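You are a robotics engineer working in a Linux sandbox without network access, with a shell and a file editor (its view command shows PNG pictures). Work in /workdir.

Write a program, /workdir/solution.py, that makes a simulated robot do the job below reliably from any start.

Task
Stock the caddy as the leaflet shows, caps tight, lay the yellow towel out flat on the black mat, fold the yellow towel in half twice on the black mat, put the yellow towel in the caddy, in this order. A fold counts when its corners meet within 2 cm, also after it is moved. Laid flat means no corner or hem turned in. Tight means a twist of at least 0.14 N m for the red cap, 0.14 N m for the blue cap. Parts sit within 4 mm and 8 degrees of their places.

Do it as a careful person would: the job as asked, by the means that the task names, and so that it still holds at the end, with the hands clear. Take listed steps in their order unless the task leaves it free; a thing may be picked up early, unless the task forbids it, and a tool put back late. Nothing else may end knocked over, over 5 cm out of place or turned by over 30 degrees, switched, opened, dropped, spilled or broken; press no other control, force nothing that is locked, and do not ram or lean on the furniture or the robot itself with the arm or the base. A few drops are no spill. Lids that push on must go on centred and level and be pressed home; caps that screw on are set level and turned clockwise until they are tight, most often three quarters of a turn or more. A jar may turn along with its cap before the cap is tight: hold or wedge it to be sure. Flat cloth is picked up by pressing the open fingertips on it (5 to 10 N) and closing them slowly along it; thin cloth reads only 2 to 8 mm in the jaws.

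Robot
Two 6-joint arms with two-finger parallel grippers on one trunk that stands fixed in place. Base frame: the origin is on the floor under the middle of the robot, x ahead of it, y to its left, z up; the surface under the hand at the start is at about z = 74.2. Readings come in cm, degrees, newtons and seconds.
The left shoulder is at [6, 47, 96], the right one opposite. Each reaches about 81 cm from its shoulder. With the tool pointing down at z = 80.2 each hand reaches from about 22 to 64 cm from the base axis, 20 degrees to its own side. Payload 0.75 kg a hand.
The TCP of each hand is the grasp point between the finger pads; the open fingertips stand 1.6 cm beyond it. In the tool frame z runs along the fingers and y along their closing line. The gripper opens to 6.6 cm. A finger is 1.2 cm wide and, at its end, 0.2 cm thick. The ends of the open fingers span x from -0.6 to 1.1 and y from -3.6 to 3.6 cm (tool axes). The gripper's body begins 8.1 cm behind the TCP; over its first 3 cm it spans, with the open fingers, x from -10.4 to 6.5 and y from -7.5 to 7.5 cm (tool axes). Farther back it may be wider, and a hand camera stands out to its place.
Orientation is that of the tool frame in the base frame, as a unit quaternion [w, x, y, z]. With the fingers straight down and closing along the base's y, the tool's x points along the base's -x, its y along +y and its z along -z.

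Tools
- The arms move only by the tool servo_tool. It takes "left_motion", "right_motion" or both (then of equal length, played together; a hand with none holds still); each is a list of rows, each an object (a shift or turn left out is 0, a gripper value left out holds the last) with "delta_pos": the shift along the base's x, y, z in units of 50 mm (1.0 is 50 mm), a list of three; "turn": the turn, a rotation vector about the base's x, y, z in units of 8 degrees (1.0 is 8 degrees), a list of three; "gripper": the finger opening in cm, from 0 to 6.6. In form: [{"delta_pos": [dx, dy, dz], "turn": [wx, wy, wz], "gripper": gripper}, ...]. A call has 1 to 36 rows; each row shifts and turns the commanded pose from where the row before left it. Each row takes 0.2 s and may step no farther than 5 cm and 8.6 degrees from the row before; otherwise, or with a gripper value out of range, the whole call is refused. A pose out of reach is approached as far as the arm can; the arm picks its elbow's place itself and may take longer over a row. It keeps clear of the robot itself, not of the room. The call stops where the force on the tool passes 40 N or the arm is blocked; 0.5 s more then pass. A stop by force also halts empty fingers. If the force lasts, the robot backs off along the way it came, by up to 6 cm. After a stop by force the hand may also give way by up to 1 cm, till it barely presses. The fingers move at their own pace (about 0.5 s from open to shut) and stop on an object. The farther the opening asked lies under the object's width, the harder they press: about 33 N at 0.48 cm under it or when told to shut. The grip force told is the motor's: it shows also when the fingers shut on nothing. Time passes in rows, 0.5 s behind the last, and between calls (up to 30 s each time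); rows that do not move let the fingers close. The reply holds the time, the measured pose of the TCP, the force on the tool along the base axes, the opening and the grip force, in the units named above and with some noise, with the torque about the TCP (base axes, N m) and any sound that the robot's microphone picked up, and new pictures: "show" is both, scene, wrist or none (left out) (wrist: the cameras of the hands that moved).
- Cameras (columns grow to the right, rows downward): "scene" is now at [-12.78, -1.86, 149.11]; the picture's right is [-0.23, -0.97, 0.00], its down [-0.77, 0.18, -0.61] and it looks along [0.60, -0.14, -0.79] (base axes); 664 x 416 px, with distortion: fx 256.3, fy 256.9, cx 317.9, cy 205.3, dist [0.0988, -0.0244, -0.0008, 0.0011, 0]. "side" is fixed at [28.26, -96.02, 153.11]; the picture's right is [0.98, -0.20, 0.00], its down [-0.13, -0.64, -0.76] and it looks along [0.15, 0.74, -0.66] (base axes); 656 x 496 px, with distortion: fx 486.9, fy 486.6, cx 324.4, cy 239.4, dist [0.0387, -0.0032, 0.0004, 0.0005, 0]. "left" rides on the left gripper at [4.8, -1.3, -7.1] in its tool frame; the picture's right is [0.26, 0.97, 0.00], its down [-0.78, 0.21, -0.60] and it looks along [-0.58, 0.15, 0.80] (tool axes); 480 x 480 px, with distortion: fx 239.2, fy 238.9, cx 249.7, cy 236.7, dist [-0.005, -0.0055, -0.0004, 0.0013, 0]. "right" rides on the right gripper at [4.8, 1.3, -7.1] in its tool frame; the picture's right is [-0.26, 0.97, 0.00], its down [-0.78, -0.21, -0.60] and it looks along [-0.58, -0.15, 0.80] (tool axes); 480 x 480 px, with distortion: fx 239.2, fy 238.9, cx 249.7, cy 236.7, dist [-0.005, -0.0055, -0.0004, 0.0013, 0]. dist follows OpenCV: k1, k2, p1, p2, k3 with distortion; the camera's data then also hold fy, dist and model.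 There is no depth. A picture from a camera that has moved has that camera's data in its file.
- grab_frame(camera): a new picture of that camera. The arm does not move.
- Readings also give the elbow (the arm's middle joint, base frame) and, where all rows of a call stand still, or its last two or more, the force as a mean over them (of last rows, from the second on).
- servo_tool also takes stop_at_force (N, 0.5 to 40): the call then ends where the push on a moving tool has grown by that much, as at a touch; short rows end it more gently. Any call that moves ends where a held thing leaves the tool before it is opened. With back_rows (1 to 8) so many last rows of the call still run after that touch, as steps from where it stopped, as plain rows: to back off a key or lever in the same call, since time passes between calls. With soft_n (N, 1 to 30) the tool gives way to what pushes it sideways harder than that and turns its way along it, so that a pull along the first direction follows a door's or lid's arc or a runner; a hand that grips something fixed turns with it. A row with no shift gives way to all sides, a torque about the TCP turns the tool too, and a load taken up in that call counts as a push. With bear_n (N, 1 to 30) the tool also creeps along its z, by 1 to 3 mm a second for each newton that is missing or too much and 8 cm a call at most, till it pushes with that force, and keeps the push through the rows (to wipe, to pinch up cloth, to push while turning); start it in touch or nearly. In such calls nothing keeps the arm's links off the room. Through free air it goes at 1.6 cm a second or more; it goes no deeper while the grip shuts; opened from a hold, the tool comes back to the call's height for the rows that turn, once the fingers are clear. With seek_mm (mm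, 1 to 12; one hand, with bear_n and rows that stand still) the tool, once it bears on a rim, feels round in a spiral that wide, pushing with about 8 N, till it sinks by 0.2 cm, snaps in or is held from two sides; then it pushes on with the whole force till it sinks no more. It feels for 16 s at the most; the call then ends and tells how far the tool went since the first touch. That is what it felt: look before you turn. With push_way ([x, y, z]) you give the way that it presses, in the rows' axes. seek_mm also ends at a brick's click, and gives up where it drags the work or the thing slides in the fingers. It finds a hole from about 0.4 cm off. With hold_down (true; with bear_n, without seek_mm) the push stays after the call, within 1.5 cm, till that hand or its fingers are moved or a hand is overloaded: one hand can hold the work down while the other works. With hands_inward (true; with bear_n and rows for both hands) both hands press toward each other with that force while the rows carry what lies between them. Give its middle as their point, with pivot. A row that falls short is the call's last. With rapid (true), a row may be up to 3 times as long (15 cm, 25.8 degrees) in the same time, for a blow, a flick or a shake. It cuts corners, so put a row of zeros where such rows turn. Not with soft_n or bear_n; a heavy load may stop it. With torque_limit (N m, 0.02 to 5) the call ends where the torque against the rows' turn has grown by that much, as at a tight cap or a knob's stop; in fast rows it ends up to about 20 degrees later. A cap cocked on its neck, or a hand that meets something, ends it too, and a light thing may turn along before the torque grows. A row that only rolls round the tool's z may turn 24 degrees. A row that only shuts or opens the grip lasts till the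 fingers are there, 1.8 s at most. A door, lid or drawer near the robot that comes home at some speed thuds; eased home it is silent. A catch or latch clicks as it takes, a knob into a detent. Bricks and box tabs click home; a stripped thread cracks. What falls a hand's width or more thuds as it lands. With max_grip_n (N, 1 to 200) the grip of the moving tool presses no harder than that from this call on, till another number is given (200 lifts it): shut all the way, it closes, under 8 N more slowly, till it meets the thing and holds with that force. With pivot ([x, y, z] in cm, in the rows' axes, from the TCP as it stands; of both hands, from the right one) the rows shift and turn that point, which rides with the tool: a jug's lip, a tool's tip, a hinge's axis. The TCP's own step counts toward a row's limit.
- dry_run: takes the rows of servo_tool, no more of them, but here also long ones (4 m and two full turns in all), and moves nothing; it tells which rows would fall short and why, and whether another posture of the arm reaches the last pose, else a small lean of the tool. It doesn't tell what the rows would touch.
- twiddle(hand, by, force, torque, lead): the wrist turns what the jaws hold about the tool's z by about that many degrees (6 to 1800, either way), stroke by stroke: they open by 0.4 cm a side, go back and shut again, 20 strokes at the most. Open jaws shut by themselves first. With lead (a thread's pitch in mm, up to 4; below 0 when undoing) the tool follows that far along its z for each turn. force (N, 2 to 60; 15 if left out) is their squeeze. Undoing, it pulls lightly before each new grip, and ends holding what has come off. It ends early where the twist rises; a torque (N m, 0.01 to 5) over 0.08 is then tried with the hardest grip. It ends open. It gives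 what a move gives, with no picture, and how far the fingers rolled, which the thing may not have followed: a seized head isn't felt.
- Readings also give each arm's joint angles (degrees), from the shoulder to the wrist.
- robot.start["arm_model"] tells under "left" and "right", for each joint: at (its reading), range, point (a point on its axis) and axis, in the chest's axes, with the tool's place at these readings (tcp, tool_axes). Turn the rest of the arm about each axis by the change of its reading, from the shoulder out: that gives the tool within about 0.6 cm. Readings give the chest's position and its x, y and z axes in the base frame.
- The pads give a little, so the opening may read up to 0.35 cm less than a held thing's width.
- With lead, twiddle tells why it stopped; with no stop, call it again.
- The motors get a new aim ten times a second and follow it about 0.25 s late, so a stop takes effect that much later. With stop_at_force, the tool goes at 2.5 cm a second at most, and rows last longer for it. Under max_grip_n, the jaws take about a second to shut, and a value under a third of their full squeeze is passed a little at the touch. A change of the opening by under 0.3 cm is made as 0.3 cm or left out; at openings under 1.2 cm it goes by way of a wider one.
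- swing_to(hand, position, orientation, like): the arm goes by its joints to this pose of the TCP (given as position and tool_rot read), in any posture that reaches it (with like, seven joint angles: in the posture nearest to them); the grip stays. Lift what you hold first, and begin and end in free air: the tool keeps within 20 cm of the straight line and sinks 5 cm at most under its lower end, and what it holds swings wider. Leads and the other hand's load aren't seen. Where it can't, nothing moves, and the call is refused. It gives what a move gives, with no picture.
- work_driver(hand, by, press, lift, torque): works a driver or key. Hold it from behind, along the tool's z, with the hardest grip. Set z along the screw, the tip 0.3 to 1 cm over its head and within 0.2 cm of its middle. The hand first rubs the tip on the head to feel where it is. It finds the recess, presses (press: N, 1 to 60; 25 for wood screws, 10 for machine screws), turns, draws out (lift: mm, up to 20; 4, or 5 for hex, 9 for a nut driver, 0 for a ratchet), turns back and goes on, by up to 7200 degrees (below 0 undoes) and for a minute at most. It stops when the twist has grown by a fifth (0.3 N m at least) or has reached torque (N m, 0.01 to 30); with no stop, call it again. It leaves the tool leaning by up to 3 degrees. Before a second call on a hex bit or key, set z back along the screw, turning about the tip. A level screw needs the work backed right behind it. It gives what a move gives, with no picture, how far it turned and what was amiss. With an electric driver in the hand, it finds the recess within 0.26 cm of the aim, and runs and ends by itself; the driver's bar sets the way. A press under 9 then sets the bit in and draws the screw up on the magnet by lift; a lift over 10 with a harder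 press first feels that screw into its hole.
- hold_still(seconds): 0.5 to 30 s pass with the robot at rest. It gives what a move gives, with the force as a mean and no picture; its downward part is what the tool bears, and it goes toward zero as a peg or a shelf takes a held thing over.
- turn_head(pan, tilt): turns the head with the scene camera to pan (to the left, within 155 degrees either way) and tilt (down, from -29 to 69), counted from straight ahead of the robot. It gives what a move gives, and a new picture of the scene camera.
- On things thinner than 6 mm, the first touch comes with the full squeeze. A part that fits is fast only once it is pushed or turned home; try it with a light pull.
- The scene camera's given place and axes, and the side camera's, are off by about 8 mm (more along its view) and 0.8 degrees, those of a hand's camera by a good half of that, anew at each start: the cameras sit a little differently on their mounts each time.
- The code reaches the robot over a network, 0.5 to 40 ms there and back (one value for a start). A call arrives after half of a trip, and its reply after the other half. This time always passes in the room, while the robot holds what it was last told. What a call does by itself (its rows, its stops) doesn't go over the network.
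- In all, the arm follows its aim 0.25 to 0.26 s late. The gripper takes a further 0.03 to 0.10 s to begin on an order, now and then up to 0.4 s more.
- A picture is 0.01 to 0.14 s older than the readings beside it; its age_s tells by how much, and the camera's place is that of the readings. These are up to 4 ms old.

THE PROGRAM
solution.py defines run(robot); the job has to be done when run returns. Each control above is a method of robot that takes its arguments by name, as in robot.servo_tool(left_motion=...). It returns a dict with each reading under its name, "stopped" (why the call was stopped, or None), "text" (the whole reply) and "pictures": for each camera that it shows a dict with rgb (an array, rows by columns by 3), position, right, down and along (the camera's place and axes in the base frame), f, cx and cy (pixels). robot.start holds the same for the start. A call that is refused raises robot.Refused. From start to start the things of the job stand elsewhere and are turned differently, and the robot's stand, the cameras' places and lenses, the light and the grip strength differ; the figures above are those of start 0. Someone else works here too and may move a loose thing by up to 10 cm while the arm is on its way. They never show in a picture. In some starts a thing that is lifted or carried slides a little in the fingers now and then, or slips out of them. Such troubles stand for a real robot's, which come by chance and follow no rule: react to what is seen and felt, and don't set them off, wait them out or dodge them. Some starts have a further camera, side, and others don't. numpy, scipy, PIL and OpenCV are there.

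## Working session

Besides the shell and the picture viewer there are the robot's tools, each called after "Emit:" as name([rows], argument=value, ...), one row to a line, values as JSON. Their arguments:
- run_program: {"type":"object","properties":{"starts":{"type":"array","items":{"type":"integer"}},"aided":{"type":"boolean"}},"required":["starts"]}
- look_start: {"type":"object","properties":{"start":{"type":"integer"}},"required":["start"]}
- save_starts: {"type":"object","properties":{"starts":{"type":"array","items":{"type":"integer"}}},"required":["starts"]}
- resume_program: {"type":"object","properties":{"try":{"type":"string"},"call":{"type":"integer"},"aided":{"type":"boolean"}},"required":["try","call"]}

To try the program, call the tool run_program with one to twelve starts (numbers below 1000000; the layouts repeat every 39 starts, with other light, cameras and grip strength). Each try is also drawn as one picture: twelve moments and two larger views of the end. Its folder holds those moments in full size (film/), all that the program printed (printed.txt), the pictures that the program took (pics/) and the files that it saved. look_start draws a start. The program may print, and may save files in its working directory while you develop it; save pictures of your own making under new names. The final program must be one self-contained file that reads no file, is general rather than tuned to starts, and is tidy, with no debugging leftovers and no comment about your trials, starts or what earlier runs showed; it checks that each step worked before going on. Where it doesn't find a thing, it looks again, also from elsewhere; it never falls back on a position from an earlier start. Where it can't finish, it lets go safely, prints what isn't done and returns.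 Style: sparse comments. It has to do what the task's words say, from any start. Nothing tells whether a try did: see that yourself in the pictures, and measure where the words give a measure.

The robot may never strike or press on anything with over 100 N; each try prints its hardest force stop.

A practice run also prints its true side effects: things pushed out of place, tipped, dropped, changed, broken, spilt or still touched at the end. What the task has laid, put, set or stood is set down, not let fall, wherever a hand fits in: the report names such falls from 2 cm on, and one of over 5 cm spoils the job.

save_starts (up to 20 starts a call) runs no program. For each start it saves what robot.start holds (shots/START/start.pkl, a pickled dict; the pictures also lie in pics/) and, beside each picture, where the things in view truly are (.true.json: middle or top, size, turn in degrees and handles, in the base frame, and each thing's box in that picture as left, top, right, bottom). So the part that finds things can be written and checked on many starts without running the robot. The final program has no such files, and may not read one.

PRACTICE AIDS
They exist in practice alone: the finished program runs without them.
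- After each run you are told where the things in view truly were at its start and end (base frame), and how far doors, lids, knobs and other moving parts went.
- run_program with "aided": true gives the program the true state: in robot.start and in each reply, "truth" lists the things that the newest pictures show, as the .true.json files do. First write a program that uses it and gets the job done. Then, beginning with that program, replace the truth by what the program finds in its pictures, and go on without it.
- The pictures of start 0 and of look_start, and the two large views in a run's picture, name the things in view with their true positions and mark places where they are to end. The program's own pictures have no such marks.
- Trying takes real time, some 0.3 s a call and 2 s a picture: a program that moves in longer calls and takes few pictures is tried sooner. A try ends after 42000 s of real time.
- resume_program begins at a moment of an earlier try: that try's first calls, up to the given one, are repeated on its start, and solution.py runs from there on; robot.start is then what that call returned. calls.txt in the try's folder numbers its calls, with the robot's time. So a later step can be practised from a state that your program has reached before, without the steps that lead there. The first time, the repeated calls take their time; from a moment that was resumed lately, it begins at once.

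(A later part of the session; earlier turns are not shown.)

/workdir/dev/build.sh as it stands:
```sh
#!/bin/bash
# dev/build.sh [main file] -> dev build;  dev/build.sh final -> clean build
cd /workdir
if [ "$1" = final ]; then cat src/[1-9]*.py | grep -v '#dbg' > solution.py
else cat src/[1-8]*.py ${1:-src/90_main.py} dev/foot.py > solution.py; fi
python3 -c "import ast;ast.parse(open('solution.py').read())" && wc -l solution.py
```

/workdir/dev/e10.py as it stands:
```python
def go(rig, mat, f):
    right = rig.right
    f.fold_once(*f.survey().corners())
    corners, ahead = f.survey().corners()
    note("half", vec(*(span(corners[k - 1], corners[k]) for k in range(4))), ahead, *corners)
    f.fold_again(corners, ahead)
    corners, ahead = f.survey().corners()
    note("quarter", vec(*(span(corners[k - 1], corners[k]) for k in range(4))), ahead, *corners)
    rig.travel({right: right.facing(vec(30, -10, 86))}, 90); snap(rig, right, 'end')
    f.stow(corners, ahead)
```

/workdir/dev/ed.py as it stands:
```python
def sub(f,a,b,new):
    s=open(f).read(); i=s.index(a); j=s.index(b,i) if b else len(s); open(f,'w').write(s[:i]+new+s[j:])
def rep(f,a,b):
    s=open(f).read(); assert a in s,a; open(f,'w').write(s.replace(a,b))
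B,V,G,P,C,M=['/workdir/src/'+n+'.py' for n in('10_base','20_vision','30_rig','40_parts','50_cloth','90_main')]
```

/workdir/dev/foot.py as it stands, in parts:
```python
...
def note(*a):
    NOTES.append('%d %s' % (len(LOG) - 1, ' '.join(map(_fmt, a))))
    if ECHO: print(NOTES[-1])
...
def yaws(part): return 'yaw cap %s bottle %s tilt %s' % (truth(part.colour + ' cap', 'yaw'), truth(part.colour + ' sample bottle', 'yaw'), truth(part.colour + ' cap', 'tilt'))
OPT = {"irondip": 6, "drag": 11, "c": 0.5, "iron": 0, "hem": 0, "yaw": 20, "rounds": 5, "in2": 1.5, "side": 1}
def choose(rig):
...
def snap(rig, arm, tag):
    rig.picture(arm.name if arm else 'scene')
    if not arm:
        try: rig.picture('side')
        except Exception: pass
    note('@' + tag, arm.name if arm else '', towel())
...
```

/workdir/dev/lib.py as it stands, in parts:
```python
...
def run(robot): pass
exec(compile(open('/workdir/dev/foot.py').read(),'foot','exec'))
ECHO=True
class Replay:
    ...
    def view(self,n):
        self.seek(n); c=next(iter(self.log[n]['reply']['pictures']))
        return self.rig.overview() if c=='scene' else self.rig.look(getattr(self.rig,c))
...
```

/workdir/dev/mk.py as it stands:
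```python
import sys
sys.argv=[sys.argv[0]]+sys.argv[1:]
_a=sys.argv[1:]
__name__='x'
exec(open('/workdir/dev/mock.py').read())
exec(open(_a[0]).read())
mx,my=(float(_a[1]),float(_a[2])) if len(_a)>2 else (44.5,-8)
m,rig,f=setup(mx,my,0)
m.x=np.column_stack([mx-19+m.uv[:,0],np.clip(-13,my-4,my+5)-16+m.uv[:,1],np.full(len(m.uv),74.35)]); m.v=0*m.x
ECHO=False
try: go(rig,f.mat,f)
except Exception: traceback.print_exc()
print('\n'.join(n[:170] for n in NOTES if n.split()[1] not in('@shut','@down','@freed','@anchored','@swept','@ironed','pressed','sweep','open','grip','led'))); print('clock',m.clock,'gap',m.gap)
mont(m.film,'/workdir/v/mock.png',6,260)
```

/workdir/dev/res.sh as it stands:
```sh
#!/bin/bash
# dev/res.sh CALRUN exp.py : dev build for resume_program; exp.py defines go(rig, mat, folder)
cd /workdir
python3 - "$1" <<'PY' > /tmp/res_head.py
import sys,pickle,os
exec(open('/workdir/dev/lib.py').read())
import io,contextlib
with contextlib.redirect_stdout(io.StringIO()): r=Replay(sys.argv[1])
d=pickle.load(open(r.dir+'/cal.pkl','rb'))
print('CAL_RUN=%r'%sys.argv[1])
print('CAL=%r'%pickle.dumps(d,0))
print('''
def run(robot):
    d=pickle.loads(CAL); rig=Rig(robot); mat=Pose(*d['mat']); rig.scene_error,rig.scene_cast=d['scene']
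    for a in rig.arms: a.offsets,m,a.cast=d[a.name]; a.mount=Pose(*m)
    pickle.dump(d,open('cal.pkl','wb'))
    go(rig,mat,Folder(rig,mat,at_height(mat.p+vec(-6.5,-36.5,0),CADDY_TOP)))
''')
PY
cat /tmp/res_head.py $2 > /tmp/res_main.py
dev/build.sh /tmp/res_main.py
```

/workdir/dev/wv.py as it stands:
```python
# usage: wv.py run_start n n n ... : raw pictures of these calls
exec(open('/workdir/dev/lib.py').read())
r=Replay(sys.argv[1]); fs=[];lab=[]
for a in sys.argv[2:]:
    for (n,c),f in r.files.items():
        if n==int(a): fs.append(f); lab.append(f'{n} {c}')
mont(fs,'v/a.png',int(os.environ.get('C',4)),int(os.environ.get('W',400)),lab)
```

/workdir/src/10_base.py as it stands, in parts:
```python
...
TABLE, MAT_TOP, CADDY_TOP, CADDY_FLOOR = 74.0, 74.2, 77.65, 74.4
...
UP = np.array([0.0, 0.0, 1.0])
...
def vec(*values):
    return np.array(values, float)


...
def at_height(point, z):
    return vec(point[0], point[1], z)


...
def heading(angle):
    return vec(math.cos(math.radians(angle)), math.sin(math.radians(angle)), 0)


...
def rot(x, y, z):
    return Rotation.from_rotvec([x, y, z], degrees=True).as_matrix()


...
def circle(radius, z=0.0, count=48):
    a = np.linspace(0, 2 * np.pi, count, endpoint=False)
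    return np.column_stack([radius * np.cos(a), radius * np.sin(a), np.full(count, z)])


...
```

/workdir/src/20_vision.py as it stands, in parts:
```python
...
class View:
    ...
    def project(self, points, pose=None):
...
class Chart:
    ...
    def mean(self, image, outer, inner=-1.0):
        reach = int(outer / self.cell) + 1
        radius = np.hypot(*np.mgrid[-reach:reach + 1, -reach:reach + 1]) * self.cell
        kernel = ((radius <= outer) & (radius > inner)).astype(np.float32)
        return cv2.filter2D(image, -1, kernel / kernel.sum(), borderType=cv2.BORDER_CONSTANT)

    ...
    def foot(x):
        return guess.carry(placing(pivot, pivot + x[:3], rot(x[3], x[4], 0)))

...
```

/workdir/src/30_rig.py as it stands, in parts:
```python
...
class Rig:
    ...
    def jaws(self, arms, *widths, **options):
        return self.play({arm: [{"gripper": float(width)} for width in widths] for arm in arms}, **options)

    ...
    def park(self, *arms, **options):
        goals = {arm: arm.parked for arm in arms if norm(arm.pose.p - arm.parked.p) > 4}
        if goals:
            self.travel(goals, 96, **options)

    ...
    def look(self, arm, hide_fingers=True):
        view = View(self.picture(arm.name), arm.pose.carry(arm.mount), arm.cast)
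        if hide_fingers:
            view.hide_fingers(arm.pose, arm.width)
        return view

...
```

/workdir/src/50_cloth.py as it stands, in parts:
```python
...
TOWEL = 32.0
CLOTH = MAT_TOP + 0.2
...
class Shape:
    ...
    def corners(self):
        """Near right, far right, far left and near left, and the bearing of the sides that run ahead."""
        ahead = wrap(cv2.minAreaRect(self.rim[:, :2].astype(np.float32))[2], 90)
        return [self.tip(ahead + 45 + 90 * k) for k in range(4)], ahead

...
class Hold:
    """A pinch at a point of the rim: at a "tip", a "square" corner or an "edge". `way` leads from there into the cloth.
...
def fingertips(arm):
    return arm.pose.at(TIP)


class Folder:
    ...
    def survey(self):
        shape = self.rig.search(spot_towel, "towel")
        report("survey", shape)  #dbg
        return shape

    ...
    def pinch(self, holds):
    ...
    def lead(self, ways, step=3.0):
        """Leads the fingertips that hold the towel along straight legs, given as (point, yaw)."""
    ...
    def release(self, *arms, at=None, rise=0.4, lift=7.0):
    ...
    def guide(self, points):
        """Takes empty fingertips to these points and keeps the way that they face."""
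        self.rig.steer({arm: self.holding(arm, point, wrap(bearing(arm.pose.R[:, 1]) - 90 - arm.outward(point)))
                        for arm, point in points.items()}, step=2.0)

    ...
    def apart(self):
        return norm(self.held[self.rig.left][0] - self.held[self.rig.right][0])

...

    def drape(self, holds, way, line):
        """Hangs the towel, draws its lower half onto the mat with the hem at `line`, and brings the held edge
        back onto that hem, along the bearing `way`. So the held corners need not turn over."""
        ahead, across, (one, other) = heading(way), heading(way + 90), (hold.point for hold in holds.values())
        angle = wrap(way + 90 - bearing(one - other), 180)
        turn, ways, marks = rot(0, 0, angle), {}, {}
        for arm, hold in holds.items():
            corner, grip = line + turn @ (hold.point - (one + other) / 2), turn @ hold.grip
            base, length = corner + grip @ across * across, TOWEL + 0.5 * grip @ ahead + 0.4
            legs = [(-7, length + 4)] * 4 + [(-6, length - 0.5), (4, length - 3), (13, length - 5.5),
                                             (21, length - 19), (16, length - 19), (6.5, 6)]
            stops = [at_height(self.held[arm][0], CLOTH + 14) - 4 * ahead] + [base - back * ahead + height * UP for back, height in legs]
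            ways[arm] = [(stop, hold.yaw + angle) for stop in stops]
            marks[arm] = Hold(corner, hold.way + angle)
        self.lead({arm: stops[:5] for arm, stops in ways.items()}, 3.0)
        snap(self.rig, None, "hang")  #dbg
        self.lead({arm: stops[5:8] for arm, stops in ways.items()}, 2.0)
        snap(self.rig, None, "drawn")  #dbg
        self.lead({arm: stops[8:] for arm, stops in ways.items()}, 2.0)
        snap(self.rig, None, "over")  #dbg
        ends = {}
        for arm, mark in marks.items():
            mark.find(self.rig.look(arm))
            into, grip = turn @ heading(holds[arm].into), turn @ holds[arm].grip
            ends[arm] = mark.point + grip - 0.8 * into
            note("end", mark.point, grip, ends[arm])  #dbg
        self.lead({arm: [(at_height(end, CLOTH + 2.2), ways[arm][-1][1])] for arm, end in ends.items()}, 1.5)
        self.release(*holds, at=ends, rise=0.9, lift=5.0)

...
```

View /workdir/v/a.png

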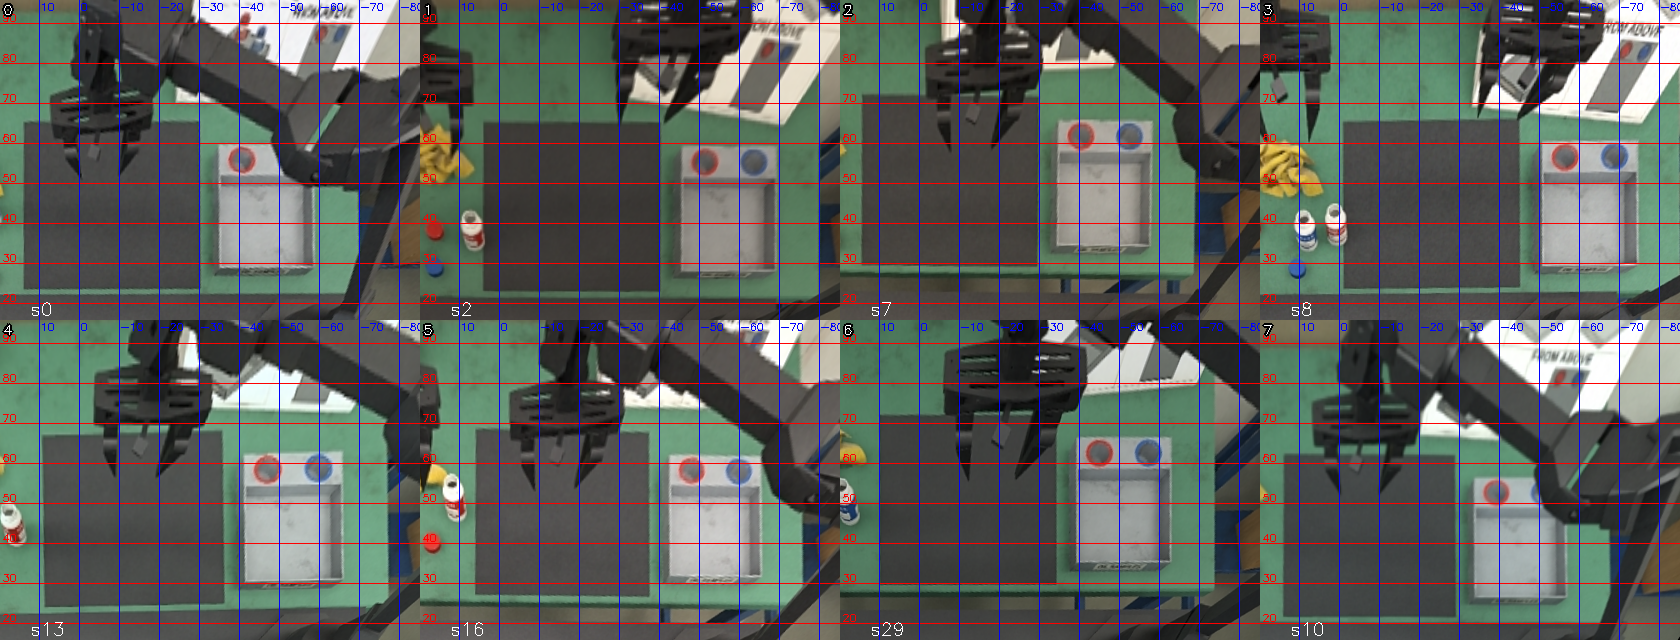

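```bash
cd /workdir
python3 - <<'E'
exec(open('/workdir/dev/ed.py').read())
sub(C,'    def drape(self',None,'''    def drape(self, holds, angle, line):
        """Hangs the towel and turns it by `angle`, draws its lower half onto the mat with the hem at `line`,
        and brings the held edge back onto that hem. So the held corners need not turn over."""
        middle, turn, ways, marks = sum(hold.point for hold in holds.values()) / 2, rot(0, 0, angle), {}, {}
        for arm, hold in holds.items():
            was, ahead = heading(hold.into), heading(hold.into + angle)
            length, depth = TOWEL + 0.5 * hold.grip @ was + 0.4, hold.grip @ was
            offset, start, end = hold.point + hold.grip - depth * was - middle, middle + 14 * was, line - 7 * ahead
            legs = [(-7, length + 3)] * 3 + [(-6, length - 0.5), (4, length - 3), (13, length - 5.5),
                                             (21, length - 19), (16, length - 19), (6.5, 6)]
            ways[arm] = [(middle + offset + 6 * was + 14 * UP, hold.yaw)]
            ways[arm] += [(start + (end - start) * k + rot(0, 0, k * angle) @ offset + (length + 3) * UP, hold.yaw + k * angle)
                          for k in (0, 0.25, 0.5, 0.75)]
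            ways[arm] += [(line + turn @ offset + by * ahead + height * UP, hold.yaw + angle) for by, height in legs]
            marks[arm] = Hold(line + turn @ (hold.point - middle), hold.way + angle)
        self.lead({arm: stops[:8] for arm, stops in ways.items()}, 3.0)
        snap(self.rig, None, "hang")  #dbg
        self.lead({arm: stops[8:12] for arm, stops in ways.items()}, 2.0)
        snap(self.rig, None, "drawn")  #dbg
        self.lead({arm: stops[12:] for arm, stops in ways.items()}, 2.0)
        snap(self.rig, None, "over")  #dbg
        ends = {}
        for arm, mark in marks.items():
            mark.find(self.rig.look(arm))
            ends[arm] = mark.point + turn @ (holds[arm].grip - 0.8 * heading(holds[arm].into))
            note("end", mark.point, holds[arm].grip, ends[arm])  #dbg
        self.lead({arm: [(at_height(end, CLOTH + 2.2), ways[arm][-1][1])] for arm, end in ends.items()}, 1.5)
        self.release(*holds, at=ends, rise=0.9, lift=5.0)

    def fold_once(self, corners, ahead):
        """Leaves a strip that runs ahead, with the corners on its right."""
        holds = {arm: Hold(corner, ahead - 45 * arm.side, "square", ahead, 2.4, 1.2 * heading(ahead - 90 * arm.side), ahead - 90)
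                 for arm, corner in zip(self.rig.arms, (corners[3], corners[0]))}
        self.pinch(holds)
        line = vec(max(self.near + 18, 44), min(self.mat.p[1] + 4.3, -17), CLOTH)
        if OPT["worst"]: line = vec(46.5, -18.7, CLOTH)  #dbg
        self.drape(holds, 90 - ahead, line)

    def fold_again(self, corners, ahead):
        """Takes the near end of the strip over onto the far one. The hands work close together, so they lean apart."""
        left, right = self.rig.arms
        along, across = heading(ahead), heading(ahead + 90)
        holds = {left: Hold(corners[3], ahead - 45, "tip", ahead, 2.4, -1.0 * across, ahead - 90, 4, 27),
                 right: Hold(corners[0], ahead + 45, "square", ahead, 2.8, 1.5 * across, ahead + 90, 6, 27)}
        self.slants = {arm: (-27 * arm.side * across, None) for arm in holds}
        self.pinch(holds)
        draw = (max(self.near + 5, 33) - np.mean(corners, 0)[0]) * along
        marks = {left: Hold(corners[2] + draw, ahead - 135), right: Hold(corners[1] + draw, ahead + 135)}
        spine = np.mean(corners, 0) + draw
        starts = {arm: at_height(hold.point + hold.grip, CLOTH) for arm, hold in holds.items()}
        legs = [(-9.5, 10.5), (-5, 12), (1, 12), (TOWEL / 2 - 6.5, 5)]
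        ways = {arm: [(start + ((spine - start) @ along + by) * along + height * UP, holds[arm].yaw) for by, height in legs]
                for arm, start in starts.items()}
        self.lead({arm: stops[:1] for arm, stops in ways.items()}, 2.0)
        snap(self.rig, None, "drawn")  #dbg
        self.lead({arm: stops[1:] for arm, stops in ways.items()}, 2.0)
        snap(self.rig, None, "over")  #dbg
        ends = {}
        for arm, mark in marks.items():
            mark.find(self.rig.look(arm))
            ends[arm] = at_height(mark.point + holds[arm].grip @ across * across - (holds[arm].grip @ along + 0.2) * along, MAT_TOP + 1.3)
            note("end", mark.point, holds[arm].grip, ends[arm])  #dbg
        self.lead({arm: [(end - 2.5 * along + UP, holds[arm].yaw)] for arm, end in ends.items()}, 1.5)
        for back in (1.5, 0.5, 0):
            self.guide({arm: end - back * along for arm, end in ends.items()})
        note("at", *(fingertips(arm) - end for arm, end in ends.items()))  #dbg
        for arm in ends: snap(self.rig, arm, "down")  #dbg
        self.rig.jaws(ends, 1.4)
        self.held = {}
        for arm in ends: snap(self.rig, arm, "open")  #dbg
        for by in (1.5, 3.0, 4.5):
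            self.guide({arm: end + by * along for arm, end in ends.items()})
            note("at", *(fingertips(arm) - end for arm, end in ends.items()))  #dbg
            for arm in ends: snap(self.rig, arm, "wiped")  #dbg
        self.guide({arm: end + 4.5 * along + 5 * UP for arm, end in ends.items()})
        for arm in ends: snap(self.rig, arm, "freed")  #dbg
        self.guide({arm: fingertips(arm) + vec(0, 10 * arm.side, 4) for arm in holds})
        self.slants = {}

    def stow(self, corners, ahead):
        """Takes the towel by its last fold, swings it round on the mat and draws it over the caddy's rim."""
        arm = self.rig.right
        self.pinch({arm: Hold((corners[0] + corners[3]) / 2, ahead, "edge", depth=3.4, yaw=ahead - 90, dip=6)})
        across, floor = vec(0, 1, 0), at_height(self.bay, CADDY_FLOOR)
        pivot = at_height(self.held[arm][0] + 7 * heading(ahead), CLOTH + 3)
        self.lead({arm: [(pivot + radius * heading(angle), angle + 90)
                         for radius, angle in zip(np.linspace(9, 17, 7), np.linspace(ahead + 180, 270, 7))]}, 1.5)
        snap(self.rig, None, "swung")  #dbg
        self.lead({arm: [(floor + 13 * across + 7.5 * UP, 0), (floor + 7 * across + 7.5 * UP, 0)]}, 2.0)
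        snap(self.rig, None, "rim")  #dbg
        self.lead({arm: [(floor - 3 * across + 6 * UP, 0), (floor - 6.5 * across + 2.5 * UP, 0)]}, 1.5)
        snap(self.rig, None, "laid")  #dbg
        self.release(arm, rise=1.0)
        self.survey()
''')
rep('/workdir/dev/foot.py','OPT = {"irondip"','OPT = {"worst": 1, "irondip"')
E
cat > dev/mke.py <<'E'
def go(rig, mat, f):
    def find(self,view,within=3):
        px=view.project(self.point)[0]; ring=view.project(self.point+circle(2.5,0,12)); ok=[(0<=u<480 and 0<=v<480 and view.clear[int(v),int(u)]>0) for u,v in ring]
        note('line',self.point,px,sum(ok))
    Hold.find=find; OPT['worst']=0
    y=np.clip(-13,mat.p[1]-4,mat.p[1]+5); n=f.near
    sq=lambda x0,x1,y0,y1:[vec(x0,y0,CLOTH),vec(x1,y0,CLOTH),vec(x1,y1,CLOTH),vec(x0,y1,CLOTH)]
    m=rig.robot._r
    def put(c):
        m.x=np.column_stack([c[0][0]+m.uv[:,0]/32*(c[1][0]-c[0][0]),c[0][1]+m.uv[:,1]/32*(c[2][1]-c[0][1]),np.full(len(m.uv),74.35)]); m.v=0*m.x; return c
    f.fold_once(put(sq(n+3,n+35,y-16,y+16)),0); rig.park(*rig.arms)
    x=max(n+18,44); y=min(mat.p[1]+4.3,-17)
    f.fold_again(put(sq(x-16,x+16,y,y+16)),0); rig.park(*rig.arms)
    x=max(n+5,33)
    f.stow(put(sq(x,x+16,y,y+16)),0)
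E
for a in "44.5 -8" "49.5 -23"; do python3 dev/mk.py dev/mke.py $a 2>&1 | cut -c1-200; done
```

```text
2 line [26.50 4.00 74.40] [244.73 114.59] 12
3 line [26.50 -28.00 74.40] [234.29 159.68] 12
14 @hang  open None top 112.1 own [[59.1,-25.9,108.8],[58.7,-25.0,80.8],[29.1,-25.0,80.9],[29.0,-26.0,109.3]]
16 @drawn  open None top 90.1 own [[59.1,2.3,86.7],[59.2,-11.0,74.4],[28.5,-10.7,74.4],[29.0,2.1,87.1]]
18 @over  open None top 81.4 own [[59.2,-12.2,78.0],[59.2,-11.0,74.4],[28.5,-10.7,74.4],[29.0,-12.3,78.5]]
19 line [28.00 -17.00 74.40] [162.38 97.83] 12
19 end [28.00 -17.00 74.40] [2.40 -1.20 0.00] [29.20 -15.40 74.40]
20 line [60.00 -17.00 74.40] [135.26 188.16] 12
20 end [60.00 -17.00 74.40] [2.40 1.20 0.00] [58.80 -15.40 74.40]
34 line [28.00 -1.00 74.40] [249.91 72.99] 12
35 line [28.00 -17.00 74.40] [256.28 57.45] 10
46 @drawn  open None top 84.9 own [[20.9,-14.5,75.2],[51.1,-23.8,74.4],[50.3,7.7,74.4],[20.5,-3.0,75.7]]
48 @over  open None top 80.2 own [[35.5,-12.4,74.4],[51.0,-23.8,74.4],[50.3,7.7,74.4],[37.4,-5.7,74.4]]
49 line [49.00 -1.00 74.40] [392.86 139.65] 12
49 end [49.00 -1.00 74.40] [2.40 -1.00 0.00] [46.40 -2.00 75.50]
50 line [49.00 -17.00 74.40] [98.88 129.83] 12
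50 end [49.00 -17.00 74.40] [2.80 1.50 0.00] [46.00 -15.50 75.50]
54 at [-0.00 -0.00 -0.00] [0.00 0.00 -0.00]
58 @open left open None top 78.0 own [[37.4,-12.6,74.4],[51.0,-23.8,74.4],[50.3,7.7,74.4],[38.4,-5.5,74.4]]
59 @open right open None top 78.0 own [[37.4,-12.6,74.4],[51.0,-23.8,74.4],[50.3,7.7,74.4],[38.4,-5.5,74.4]]
60 at [1.50 0.00 -0.00] [1.50 0.00 -0.00]
61 @wiped left open None top 78.0 own [[37.4,-12.6,74.4],[51.0,-23.8,74.4],[50.3,7.7,74.4],[38.4,-5.5,74.4]]
62 @wiped right open None top 78.0 own [[37.4,-12.6,74.4],[51.0,-23.8,74.4],[50.3,7.7,74.4],[38.4,-5.5,74.4]]
63 at [3.00 0.00 0.00] [3.00 0.00 0.00]
64 @wiped left open None top 78.0 own [[37.4,-12.6,74.4],[51.0,-23.8,74.4],[50.3,7.7,74.4],[38.4,-5.5,74.4]]
65 @wiped right open None top 78.0 own [[37.4,-12.6,74.4],[51.0,-23.8,74.4],[50.3,7.7,74.4],[38.4,-5.5,74.4]]
66 at [4.64 -0.08 0.83] [4.50 0.00 -0.00]
67 @wiped left open None top 78.0 own [[37.4,-12.6,74.4],[51.0,-23.8,74.4],[50.3,7.7,74.4],[38.4,-5.5,74.4]]
68 @wiped right open None top 78.0 own [[37.4,-12.6,74.4],[51.0,-23.8,74.4],[50.3,7.7,74.4],[38.4,-5.5,74.4]]
75 line [33.00 -9.00 74.40] [213.67 146.92] 12
85 @swung  open None top 77.4 own [[24.9,-25.3,74.4],[55.9,-24.0,74.4],[42.4,0.4,74.4],[25.2,-19.2,74.4]]
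87 @rim  open None top 81.6 own [[24.7,-26.0,74.4],[56.1,-23.5,74.4],[43.3,-13.5,74.4],[27.3,-22.8,74.4]]
89 @laid  open None top 77.1 own [[25.4,-35.8,74.4],[52.0,-28.8,74.4],[39.2,-24.8,74.4],[27.3,-34.4,74.4]]
97 @survey 498.62 open None top 77.1 own [[25.4,-35.8,74.4],[52.0,-28.8,74.4],[39.2,-24.8,74.4],[27.3,-34.4,74.4]]
clock 95.80000000000466 gap (np.float64(2.347797524090132), array([29.5 , -1.8 , 80.46]), array([ 29.91, -15.69,  80.46]))
2 line [31.50 -2.00 74.40] [244.73 114.59] 12
3 line [31.50 -34.00 74.40] [234.29 159.68] 12
14 @hang  open None top 112.1 own [[61.7,-27.6,108.8],[61.1,-26.7,80.8],[31.5,-26.7,80.9],[31.5,-27.7,109.3]]
16 @drawn  open None top 90.1 own [[61.7,0.5,86.7],[61.6,-12.7,74.4],[31.0,-12.4,74.4],[31.5,0.4,87.2]]
18 @over  open None top 81.4 own [[61.7,-13.9,78.1],[61.6,-12.7,74.4],[31.0,-12.4,74.4],[31.4,-14.0,78.5]]
19 line [30.50 -18.70 74.40] [181.26 93.14] 12
19 end [30.50 -18.70 74.40] [2.40 -1.20 0.00] [31.70 -17.10 74.40]
20 line [62.50 -18.70 74.40] [128.90 185.31] 12
20 end [62.50 -18.70 74.40] [2.40 1.20 0.00] [61.30 -17.10 74.40]
34 line [30.50 -2.70 74.40] [249.91 72.99] 12
35 line [30.50 -18.70 74.40] [256.28 57.45] 10
46 @drawn  open None top 85.1 own [[20.5,-17.2,75.5],[48.0,-28.6,74.4],[51.4,2.7,74.4],[21.1,-4.9,75.7]]
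48 @over  open None top 80.2 own [[39.5,-13.6,74.4],[48.0,-28.6,74.4],[51.4,2.7,74.4],[36.5,-7.0,74.4]]
49 line [49.50 -2.70 74.40] [392.86 139.65] 12
49 end [49.50 -2.70 74.40] [2.40 -1.00 0.00] [46.90 -3.70 75.50]
50 line [49.50 -18.70 74.40] [98.88 129.83] 12
50 end [49.50 -18.70 74.40] [2.80 1.50 0.00] [46.50 -17.20 75.50]
54 at [0.00 0.00 -0.00] [-0.00 -0.00 0.00]
58 @open left open None top 77.2 own [[38.8,-13.5,74.4],[48.0,-28.6,74.4],[51.4,2.7,74.4],[40.3,-5.0,74.4]]
59 @open right open None top 77.2 own [[38.8,-13.5,74.4],[48.0,-28.6,74.4],[51.4,2.7,74.4],[40.3,-5.0,74.4]]
60 at [1.61 -0.06 0.04] [1.50 -0.00 0.00]
61 @wiped left open None top 77.3 own [[38.8,-13.5,74.4],[48.0,-28.6,74.4],[51.4,2.7,74.4],[43.0,-0.5,74.9]]
62 @wiped right open None top 77.3 own [[38.8,-13.5,74.4],[48.0,-28.6,74.4],[51.4,2.7,74.4],[43.0,-0.5,74.9]]
63 at [3.02 -0.02 0.79] [3.00 0.00 -0.00]
64 @wiped left open None top 77.2 own [[38.8,-13.5,74.4],[48.0,-28.6,74.4],[51.4,2.7,74.4],[48.2,5.7,74.4]]
65 @wiped right open None top 77.2 own [[38.8,-13.5,74.4],[48.0,-28.6,74.4],[51.4,2.7,74.4],[48.2,5.7,74.4]]
66 at [4.28 0.20 -0.95] [4.50 0.00 -0.00]
67 @wiped left open None top 77.2 own [[38.8,-13.5,74.4],[48.0,-28.6,74.4],[51.4,2.7,74.4],[48.2,5.7,74.4]]
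68 @wiped right open None top 77.2 own [[38.8,-13.5,74.4],[48.0,-28.6,74.4],[51.4,2.7,74.4],[48.2,5.7,74.4]]
75 line [33.50 -10.70 74.40] [213.67 146.92] 12
85 @swung  open None top 77.3 own [[25.4,-27.0,74.4],[56.5,-25.7,74.4],[42.8,-1.3,74.4],[25.7,-20.9,74.4]]
87 @rim  open None top 81.6 own [[30.3,-40.5,74.4],[53.5,-30.8,74.4],[43.7,-28.0,74.4],[32.0,-39.3,74.4]]
89 @laid  open None top 77.2 own [[34.8,-48.0,74.4],[50.8,-41.0,74.4],[40.9,-39.8,74.4],[38.3,-46.8,74.4]]
97 @survey 445.56 open None top 76.9 own [[34.8,-48.0,74.4],[50.8,-41.0,74.4],[40.9,-39.8,74.4],[38.3,-46.8,74.4]]
clock 97.40000000000502 gap (np.float64(2.3638142238384905), array([31.9 , -3.52, 80.29]), array([ 32.32, -17.4 ,  80.29]))
```

```bash
cd /workdir; sed -i 's/ahead - 90, 4, 27)/ahead - 90, 4, 30)/; s/ahead + 90, 6, 27)/ahead + 90, 6, 30)/; s/(-27 \* arm.side/(-30 * arm.side/' src/50_cloth.py; python3 dev/mk.py dev/mke.py 49.5 -23 2>&1 | tail -1; dev/res.sh 010_start10 dev/e10.py
```

```text
clock 97.60000000000507 gap (np.float64(2.7075861644378767), array([32.  , -0.7 , 95.66]), array([60.7 , -1.45, 95.37]))
1440 solution.py
```

Emit:
resume_program(try="010_start10", call=362, aided=true)

```text
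start 10: the program ran to its end; ended at 602 s after 108 calls; force stops 0; side effects: none; picture: runs/025_start10/film.png
truly, at the start (base frame, cm): red sample bottle middle [35.8, 30.6, 78.3], turned -122.0 degrees; blue sample bottle middle [26.2, 40.3, 78.3], turned 93.0 degrees; red cap middle [39.5, 40.9, 74.8], turned 38.0 degrees; blue cap middle [34.9, 22.8, 74.8], turned 152.0 degrees; yellow towel middle [56.1, 29.8, 76.0], its own corners [[50.7, 27.7, 74.1], [54.9, 18.0, 74.1], [56.7, 20.4, 75.0], [50.5, 41.0, 74.1]], 20% lying open; black mat top [44.5, -8.0, 74.2], turned -90.0 degrees; caddy top [38.0, -44.5, 74.4], turned -90.0 degrees
truly, at the end (base frame, cm): red sample bottle middle [52.7, -38.7, 78.7], turned 128.0 degrees; blue sample bottle middle [52.7, -50.3, 78.7], turned -71.0 degrees; red cap middle [52.7, -38.7, 82.8], turned -138.0 degrees; blue cap middle [52.7, -50.3, 82.9], turned 39.0 degrees; yellow towel middle [37.9, -44.4, 74.9], its own corners [[36.2, -45.6, 75.8], [45.8, -37.0, 75.8], [47.4, -36.8, 74.5], [44.4, -36.3, 74.5]], 27% lying open; black mat top [44.5, -8.0, 74.2], turned -90.0 degrees; caddy top [38.1, -44.5, 74.4], turned -90.0 degrees; caddy middle [41.6, -44.5, 75.8], turned -90.0 degrees
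```

```bash
cd /workdir; cut -c1-210 runs/025_start10/notes.txt
```

```text
1 @survey 1071.62 open 0.97 top 75.8 own [[56.9,5.1,74.9],[24.9,4.1,74.3],[27.3,-27.5,74.4],[57.3,-27.0,74.9]]
3 find [25.35 4.30 74.40] [-0.40 0.30 0.00] -2.92 79.14
4 find [26.40 -27.95 74.40] [-1.10 -0.70 0.00] -0.28 85.69
9 pressed [-0.01 0.21 -0.13] [0.03 -0.07 -0.23] [26.11 2.88 74.33] [27.13 -26.69 74.43]
10 sweep 0.22 0.37 anchor slid [-0.67 -0.27 0.07] [0.13 0.18 0.06] 
11 @shut left open 0.95 top 76.3 own [[56.2,5.3,74.8],[26.3,3.1,75.4],[28.4,-27.5,74.4],[57.3,-26.8,74.8]]
12 @shut right open 0.95 top 76.3 own [[56.2,5.3,74.8],[26.3,3.1,75.4],[28.4,-27.5,74.4],[57.3,-26.8,74.8]]
13 grip [2.41 -1.42 0.00] 0.22 15.40
13 grip [2.38 1.26 0.00] 0.22 31.40
14 led [32.04 -26.22 109.45] [61.70 -25.27 110.28] 0.22 0.22
16 @hang  open 0.09 top 111.6 own [[31.2,-24.2,79.7],[31.5,-25.1,109.7],[62.7,-24.9,110.6],[63.1,-23.6,80.5]]
17 led [31.49 2.10 87.15] [61.33 2.69 88.15] 0.22 0.22
19 @drawn  open 0.6 top 89.3 own [[32.1,-17.2,74.6],[31.0,2.2,88.2],[62.0,3.0,88.4],[63.7,-12.7,75.1]]
20 led [31.76 -12.04 79.42] [61.34 -11.69 79.72] 0.22 0.22
22 @over  open 0.49 top 81.3 own [[32.1,-17.2,74.7],[31.3,-11.7,80.5],[62.2,-11.3,79.7],[63.7,-12.7,75.1]]
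23 find [32.67 -17.32 74.40] [2.30 1.90 0.00] 9.38 89.43
23 end [32.67 -17.32 74.40] [2.41 -1.42 0.00] [34.10 -15.71 74.40]
24 find [63.83 -13.28 74.40] [1.20 4.90 0.00] -8.55 117.02
24 end [63.83 -13.28 74.40] [2.38 1.26 0.00] [62.56 -11.69 74.40]
25 led [33.99 -15.52 76.11] [62.36 -11.80 75.56] 0.22 0.22
28 @down left open 0.48 top 77.1 own [[32.4,-17.4,74.7],[33.5,-15.1,76.1],[63.4,-11.3,75.0],[63.9,-12.6,74.6]]
29 @down right open 0.48 top 77.1 own [[32.4,-17.4,74.7],[33.5,-15.1,76.1],[63.4,-11.3,75.0],[63.9,-12.6,74.6]]
30 open [-0.00 -0.15 0.22] [0.04 0.16 -0.08]
32 @freed left open 0.49 top 75.9 own [[32.3,-17.3,74.8],[33.4,-17.3,74.8],[63.4,-12.3,74.5],[63.8,-12.9,74.3]]
33 @freed right open 0.49 top 75.9 own [[32.3,-17.3,74.8],[33.4,-17.3,74.8],[63.4,-12.3,74.5],[63.8,-12.9,74.3]]
35 @survey 536.62 open 0.49 top 75.9 own [[32.3,-17.3,74.8],[33.4,-17.3,74.8],[63.4,-12.3,74.5],[63.8,-12.9,74.3]]
35 half [14.22 32.31 13.79 33.77] 8.97 [32.75 -17.25 74.40] [64.75 -12.75 74.40] [63.75 1.00 74.40] [30.25 -3.25 74.40]
37 find [30.25 -3.15 74.40] [0.00 0.10 0.00] 0.92 93.73
38 find [32.72 -18.07 74.40] [-0.03 -0.82 0.00] 2.15 79.14
43 pressed [-0.31 0.26 -0.47] [-0.16 -0.17 -0.66] [31.47 -4.30 74.68] [33.59 -16.26 74.86]
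44 sweep 0.22 0.30 anchor slid [-0.64 -0.64 0.09] [-0.35 0.62 -0.08] 
45 @shut left open 0.46 top 76.7 own [[34.5,-15.2,74.4],[34.5,-15.9,75.7],[63.3,-12.0,74.6],[63.9,-12.5,74.4]]
46 @shut right open 0.46 top 76.7 own [[34.5,-15.2,74.4],[34.5,-15.9,75.7],[63.3,-12.0,74.6],[63.9,-12.5,74.4]]
47 grip [2.85 -0.89 0.00] 0.22 31.10
47 grip [2.70 2.10 0.00] 0.22 3.90
48 led [22.79 -5.67 83.27] [24.66 -17.44 84.37] 0.22 0.22
50 @drawn  open 0.47 top 86.2 own [[22.1,-15.8,75.5],[24.4,-18.0,85.4],[51.7,-15.8,74.3],[53.2,-13.1,74.8]]
51 led [41.10 -2.51 78.52] [42.71 -14.36 78.93] 0.22 0.22
53 @over  open 0.32 top 80.7 own [[30.8,-8.8,76.3],[42.4,-14.9,79.8],[51.6,-15.9,74.3],[53.1,-13.1,74.8]]
54 find [52.46 -0.82 74.40] [3.40 0.50 0.00] -7.81 97.94
54 end [52.46 -0.82 74.40] [2.85 -0.89 0.00] [49.82 -2.58 75.50]
55 find [53.16 -15.27 74.40] [3.10 -0.20 0.00] -4.39 120.67
55 end [53.16 -15.27 74.40] [2.70 2.10 0.00] [49.74 -14.14 75.50]
56 led [46.80 -2.73 75.40] [46.68 -14.52 75.97] 0.22 0.22
59 at [-0.02 -0.07 -0.02] [-0.05 0.05 -0.07]
60 @down left open 0.26 top 77.8 own [[39.5,-6.6,77.0],[49.3,-14.6,76.3],[52.6,-16.0,74.3],[53.2,-13.1,74.4]]
61 @down right open 0.26 top 77.8 own [[39.6,-6.6,77.0],[49.3,-14.6,76.3],[52.6,-16.0,74.3],[53.2,-13.1,74.4]]
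63 @open left open 0.27 top 77.7 own [[39.0,-6.8,76.4],[49.3,-14.5,76.8],[52.6,-15.9,74.3],[53.2,-13.1,74.5]]
64 @open right open 0.27 top 77.7 own [[39.0,-6.8,76.4],[49.3,-14.5,76.8],[52.6,-15.9,74.3],[53.2,-13.1,74.5]]
65 at [1.49 0.21 0.05] [1.46 0.18 0.06]
66 @wiped left open 0.27 top 77.6 own [[40.9,-6.9,76.2],[50.7,-14.4,76.8],[52.7,-15.9,74.3],[53.2,-13.1,74.4]]
67 @wiped right open 0.27 top 77.6 own [[40.9,-6.8,76.2],[50.7,-14.4,76.8],[52.7,-15.9,74.3],[53.2,-13.1,74.4]]
68 at [2.74 0.37 -0.38] [2.95 0.49 -0.06]
69 @wiped left open 0.27 top 77.5 own [[42.6,-6.5,75.9],[52.2,-14.0,76.7],[52.8,-16.1,74.3],[53.2,-13.1,74.3]]
70 @wiped right open 0.27 top 77.5 own [[42.6,-6.5,75.9],[52.2,-14.0,76.7],[52.8,-16.1,74.3],[53.2,-13.1,74.3]]
71 at [4.60 1.08 -0.30] [4.36 0.71 -0.03]
72 @wiped left open 0.28 top 77.5 own [[43.0,-6.5,75.8],[53.6,-13.6,76.2],[52.8,-16.1,74.3],[53.2,-13.1,74.3]]
73 @wiped right open 0.28 top 77.5 own [[43.0,-6.5,75.8],[53.7,-13.6,76.2],[52.8,-16.1,74.3],[53.2,-13.1,74.3]]
75 @freed left open 0.28 top 77.5 own [[43.0,-6.5,75.8],[54.4,-14.0,75.8],[52.8,-15.9,74.3],[53.2,-13.1,74.3]]
76 @freed right open 0.28 top 77.5 own [[43.0,-6.5,75.8],[54.4,-14.0,75.8],[52.8,-15.9,74.3],[53.2,-13.1,74.3]]
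79 @survey 310.69 open 0.28 top 77.5 own [[43.0,-6.5,75.8],[54.4,-14.0,75.8],[52.8,-15.9,74.3],[53.2,-13.1,74.3]]
79 quarter [17.76 15.54 16.52 15.35] 7.43 [39.75 -19.00 74.40] [55.00 -16.00 74.40] [52.00 0.25 74.40] [36.75 -1.50 74.40]
81 @end right open 0.28 top 77.5 own [[43.0,-6.5,75.8],[54.4,-14.0,75.8],[52.8,-15.9,74.3],[53.2,-13.1,74.3]]
83 find [37.28 -10.38 74.40] [-0.97 -0.13 0.00] -2.89 184.75
88 pressed [0.02 -0.08 -0.47] [38.50 -10.14 74.67]
89 sweep 0.78 anchor slid [-0.28 0.91 -0.02] 
90 @shut right open 0.26 top 77.6 own [[42.9,-5.8,75.9],[54.0,-14.1,75.8],[52.8,-16.0,74.3],[53.2,-13.1,74.3]]
91 grip [3.35 0.52 0.00] 0.74 26.40
92 led [45.94 -25.76 76.91] 0.70
94 @swung  open 0.26 top 78.3 own [[42.8,-21.6,76.4],[51.1,-10.7,75.6],[52.9,-11.1,74.3],[49.8,-10.6,74.3]]
95 led [38.09 -37.84 81.23] 0.70
97 @rim  open 0.24 top 82.5 own [[35.9,-32.5,79.2],[46.6,-25.8,75.3],[48.4,-26.4,74.3],[45.3,-25.3,74.3]]
98 led [38.16 -51.07 76.87] 0.70
100 @laid  open 0.26 top 78.1 own [[36.2,-45.5,76.0],[45.8,-37.1,75.8],[47.4,-36.8,74.5],[44.4,-36.3,74.5]]
103 @down right open 0.26 top 77.3 own [[36.2,-45.6,75.8],[45.8,-37.1,75.8],[47.4,-36.8,74.5],[44.4,-36.3,74.5]]
104 open [0.00 -0.02 -0.11]
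106 @freed right open 0.27 top 77.3 own [[36.2,-45.6,75.8],[45.8,-37.0,75.8],[47.4,-36.8,74.5],[44.4,-36.3,74.5]]
108 @survey 286.50 open 0.27 top 77.3 own [[36.2,-45.6,75.8],[45.8,-37.0,75.8],[47.4,-36.8,74.5],[44.4,-36.3,74.5]]
```

```bash
cd /workdir; cat dev/cr.py | head -30; C=4 W=420 python3 dev/wv.py 025_start10 15 16 18 19 21 22 35 37 38 45 46 50
```

```text
exec(open('/workdir/dev/lib.py').read())
crops(sys.argv[1],[int(a) for a in sys.argv[2:]],int(os.environ.get('C',4)))
```

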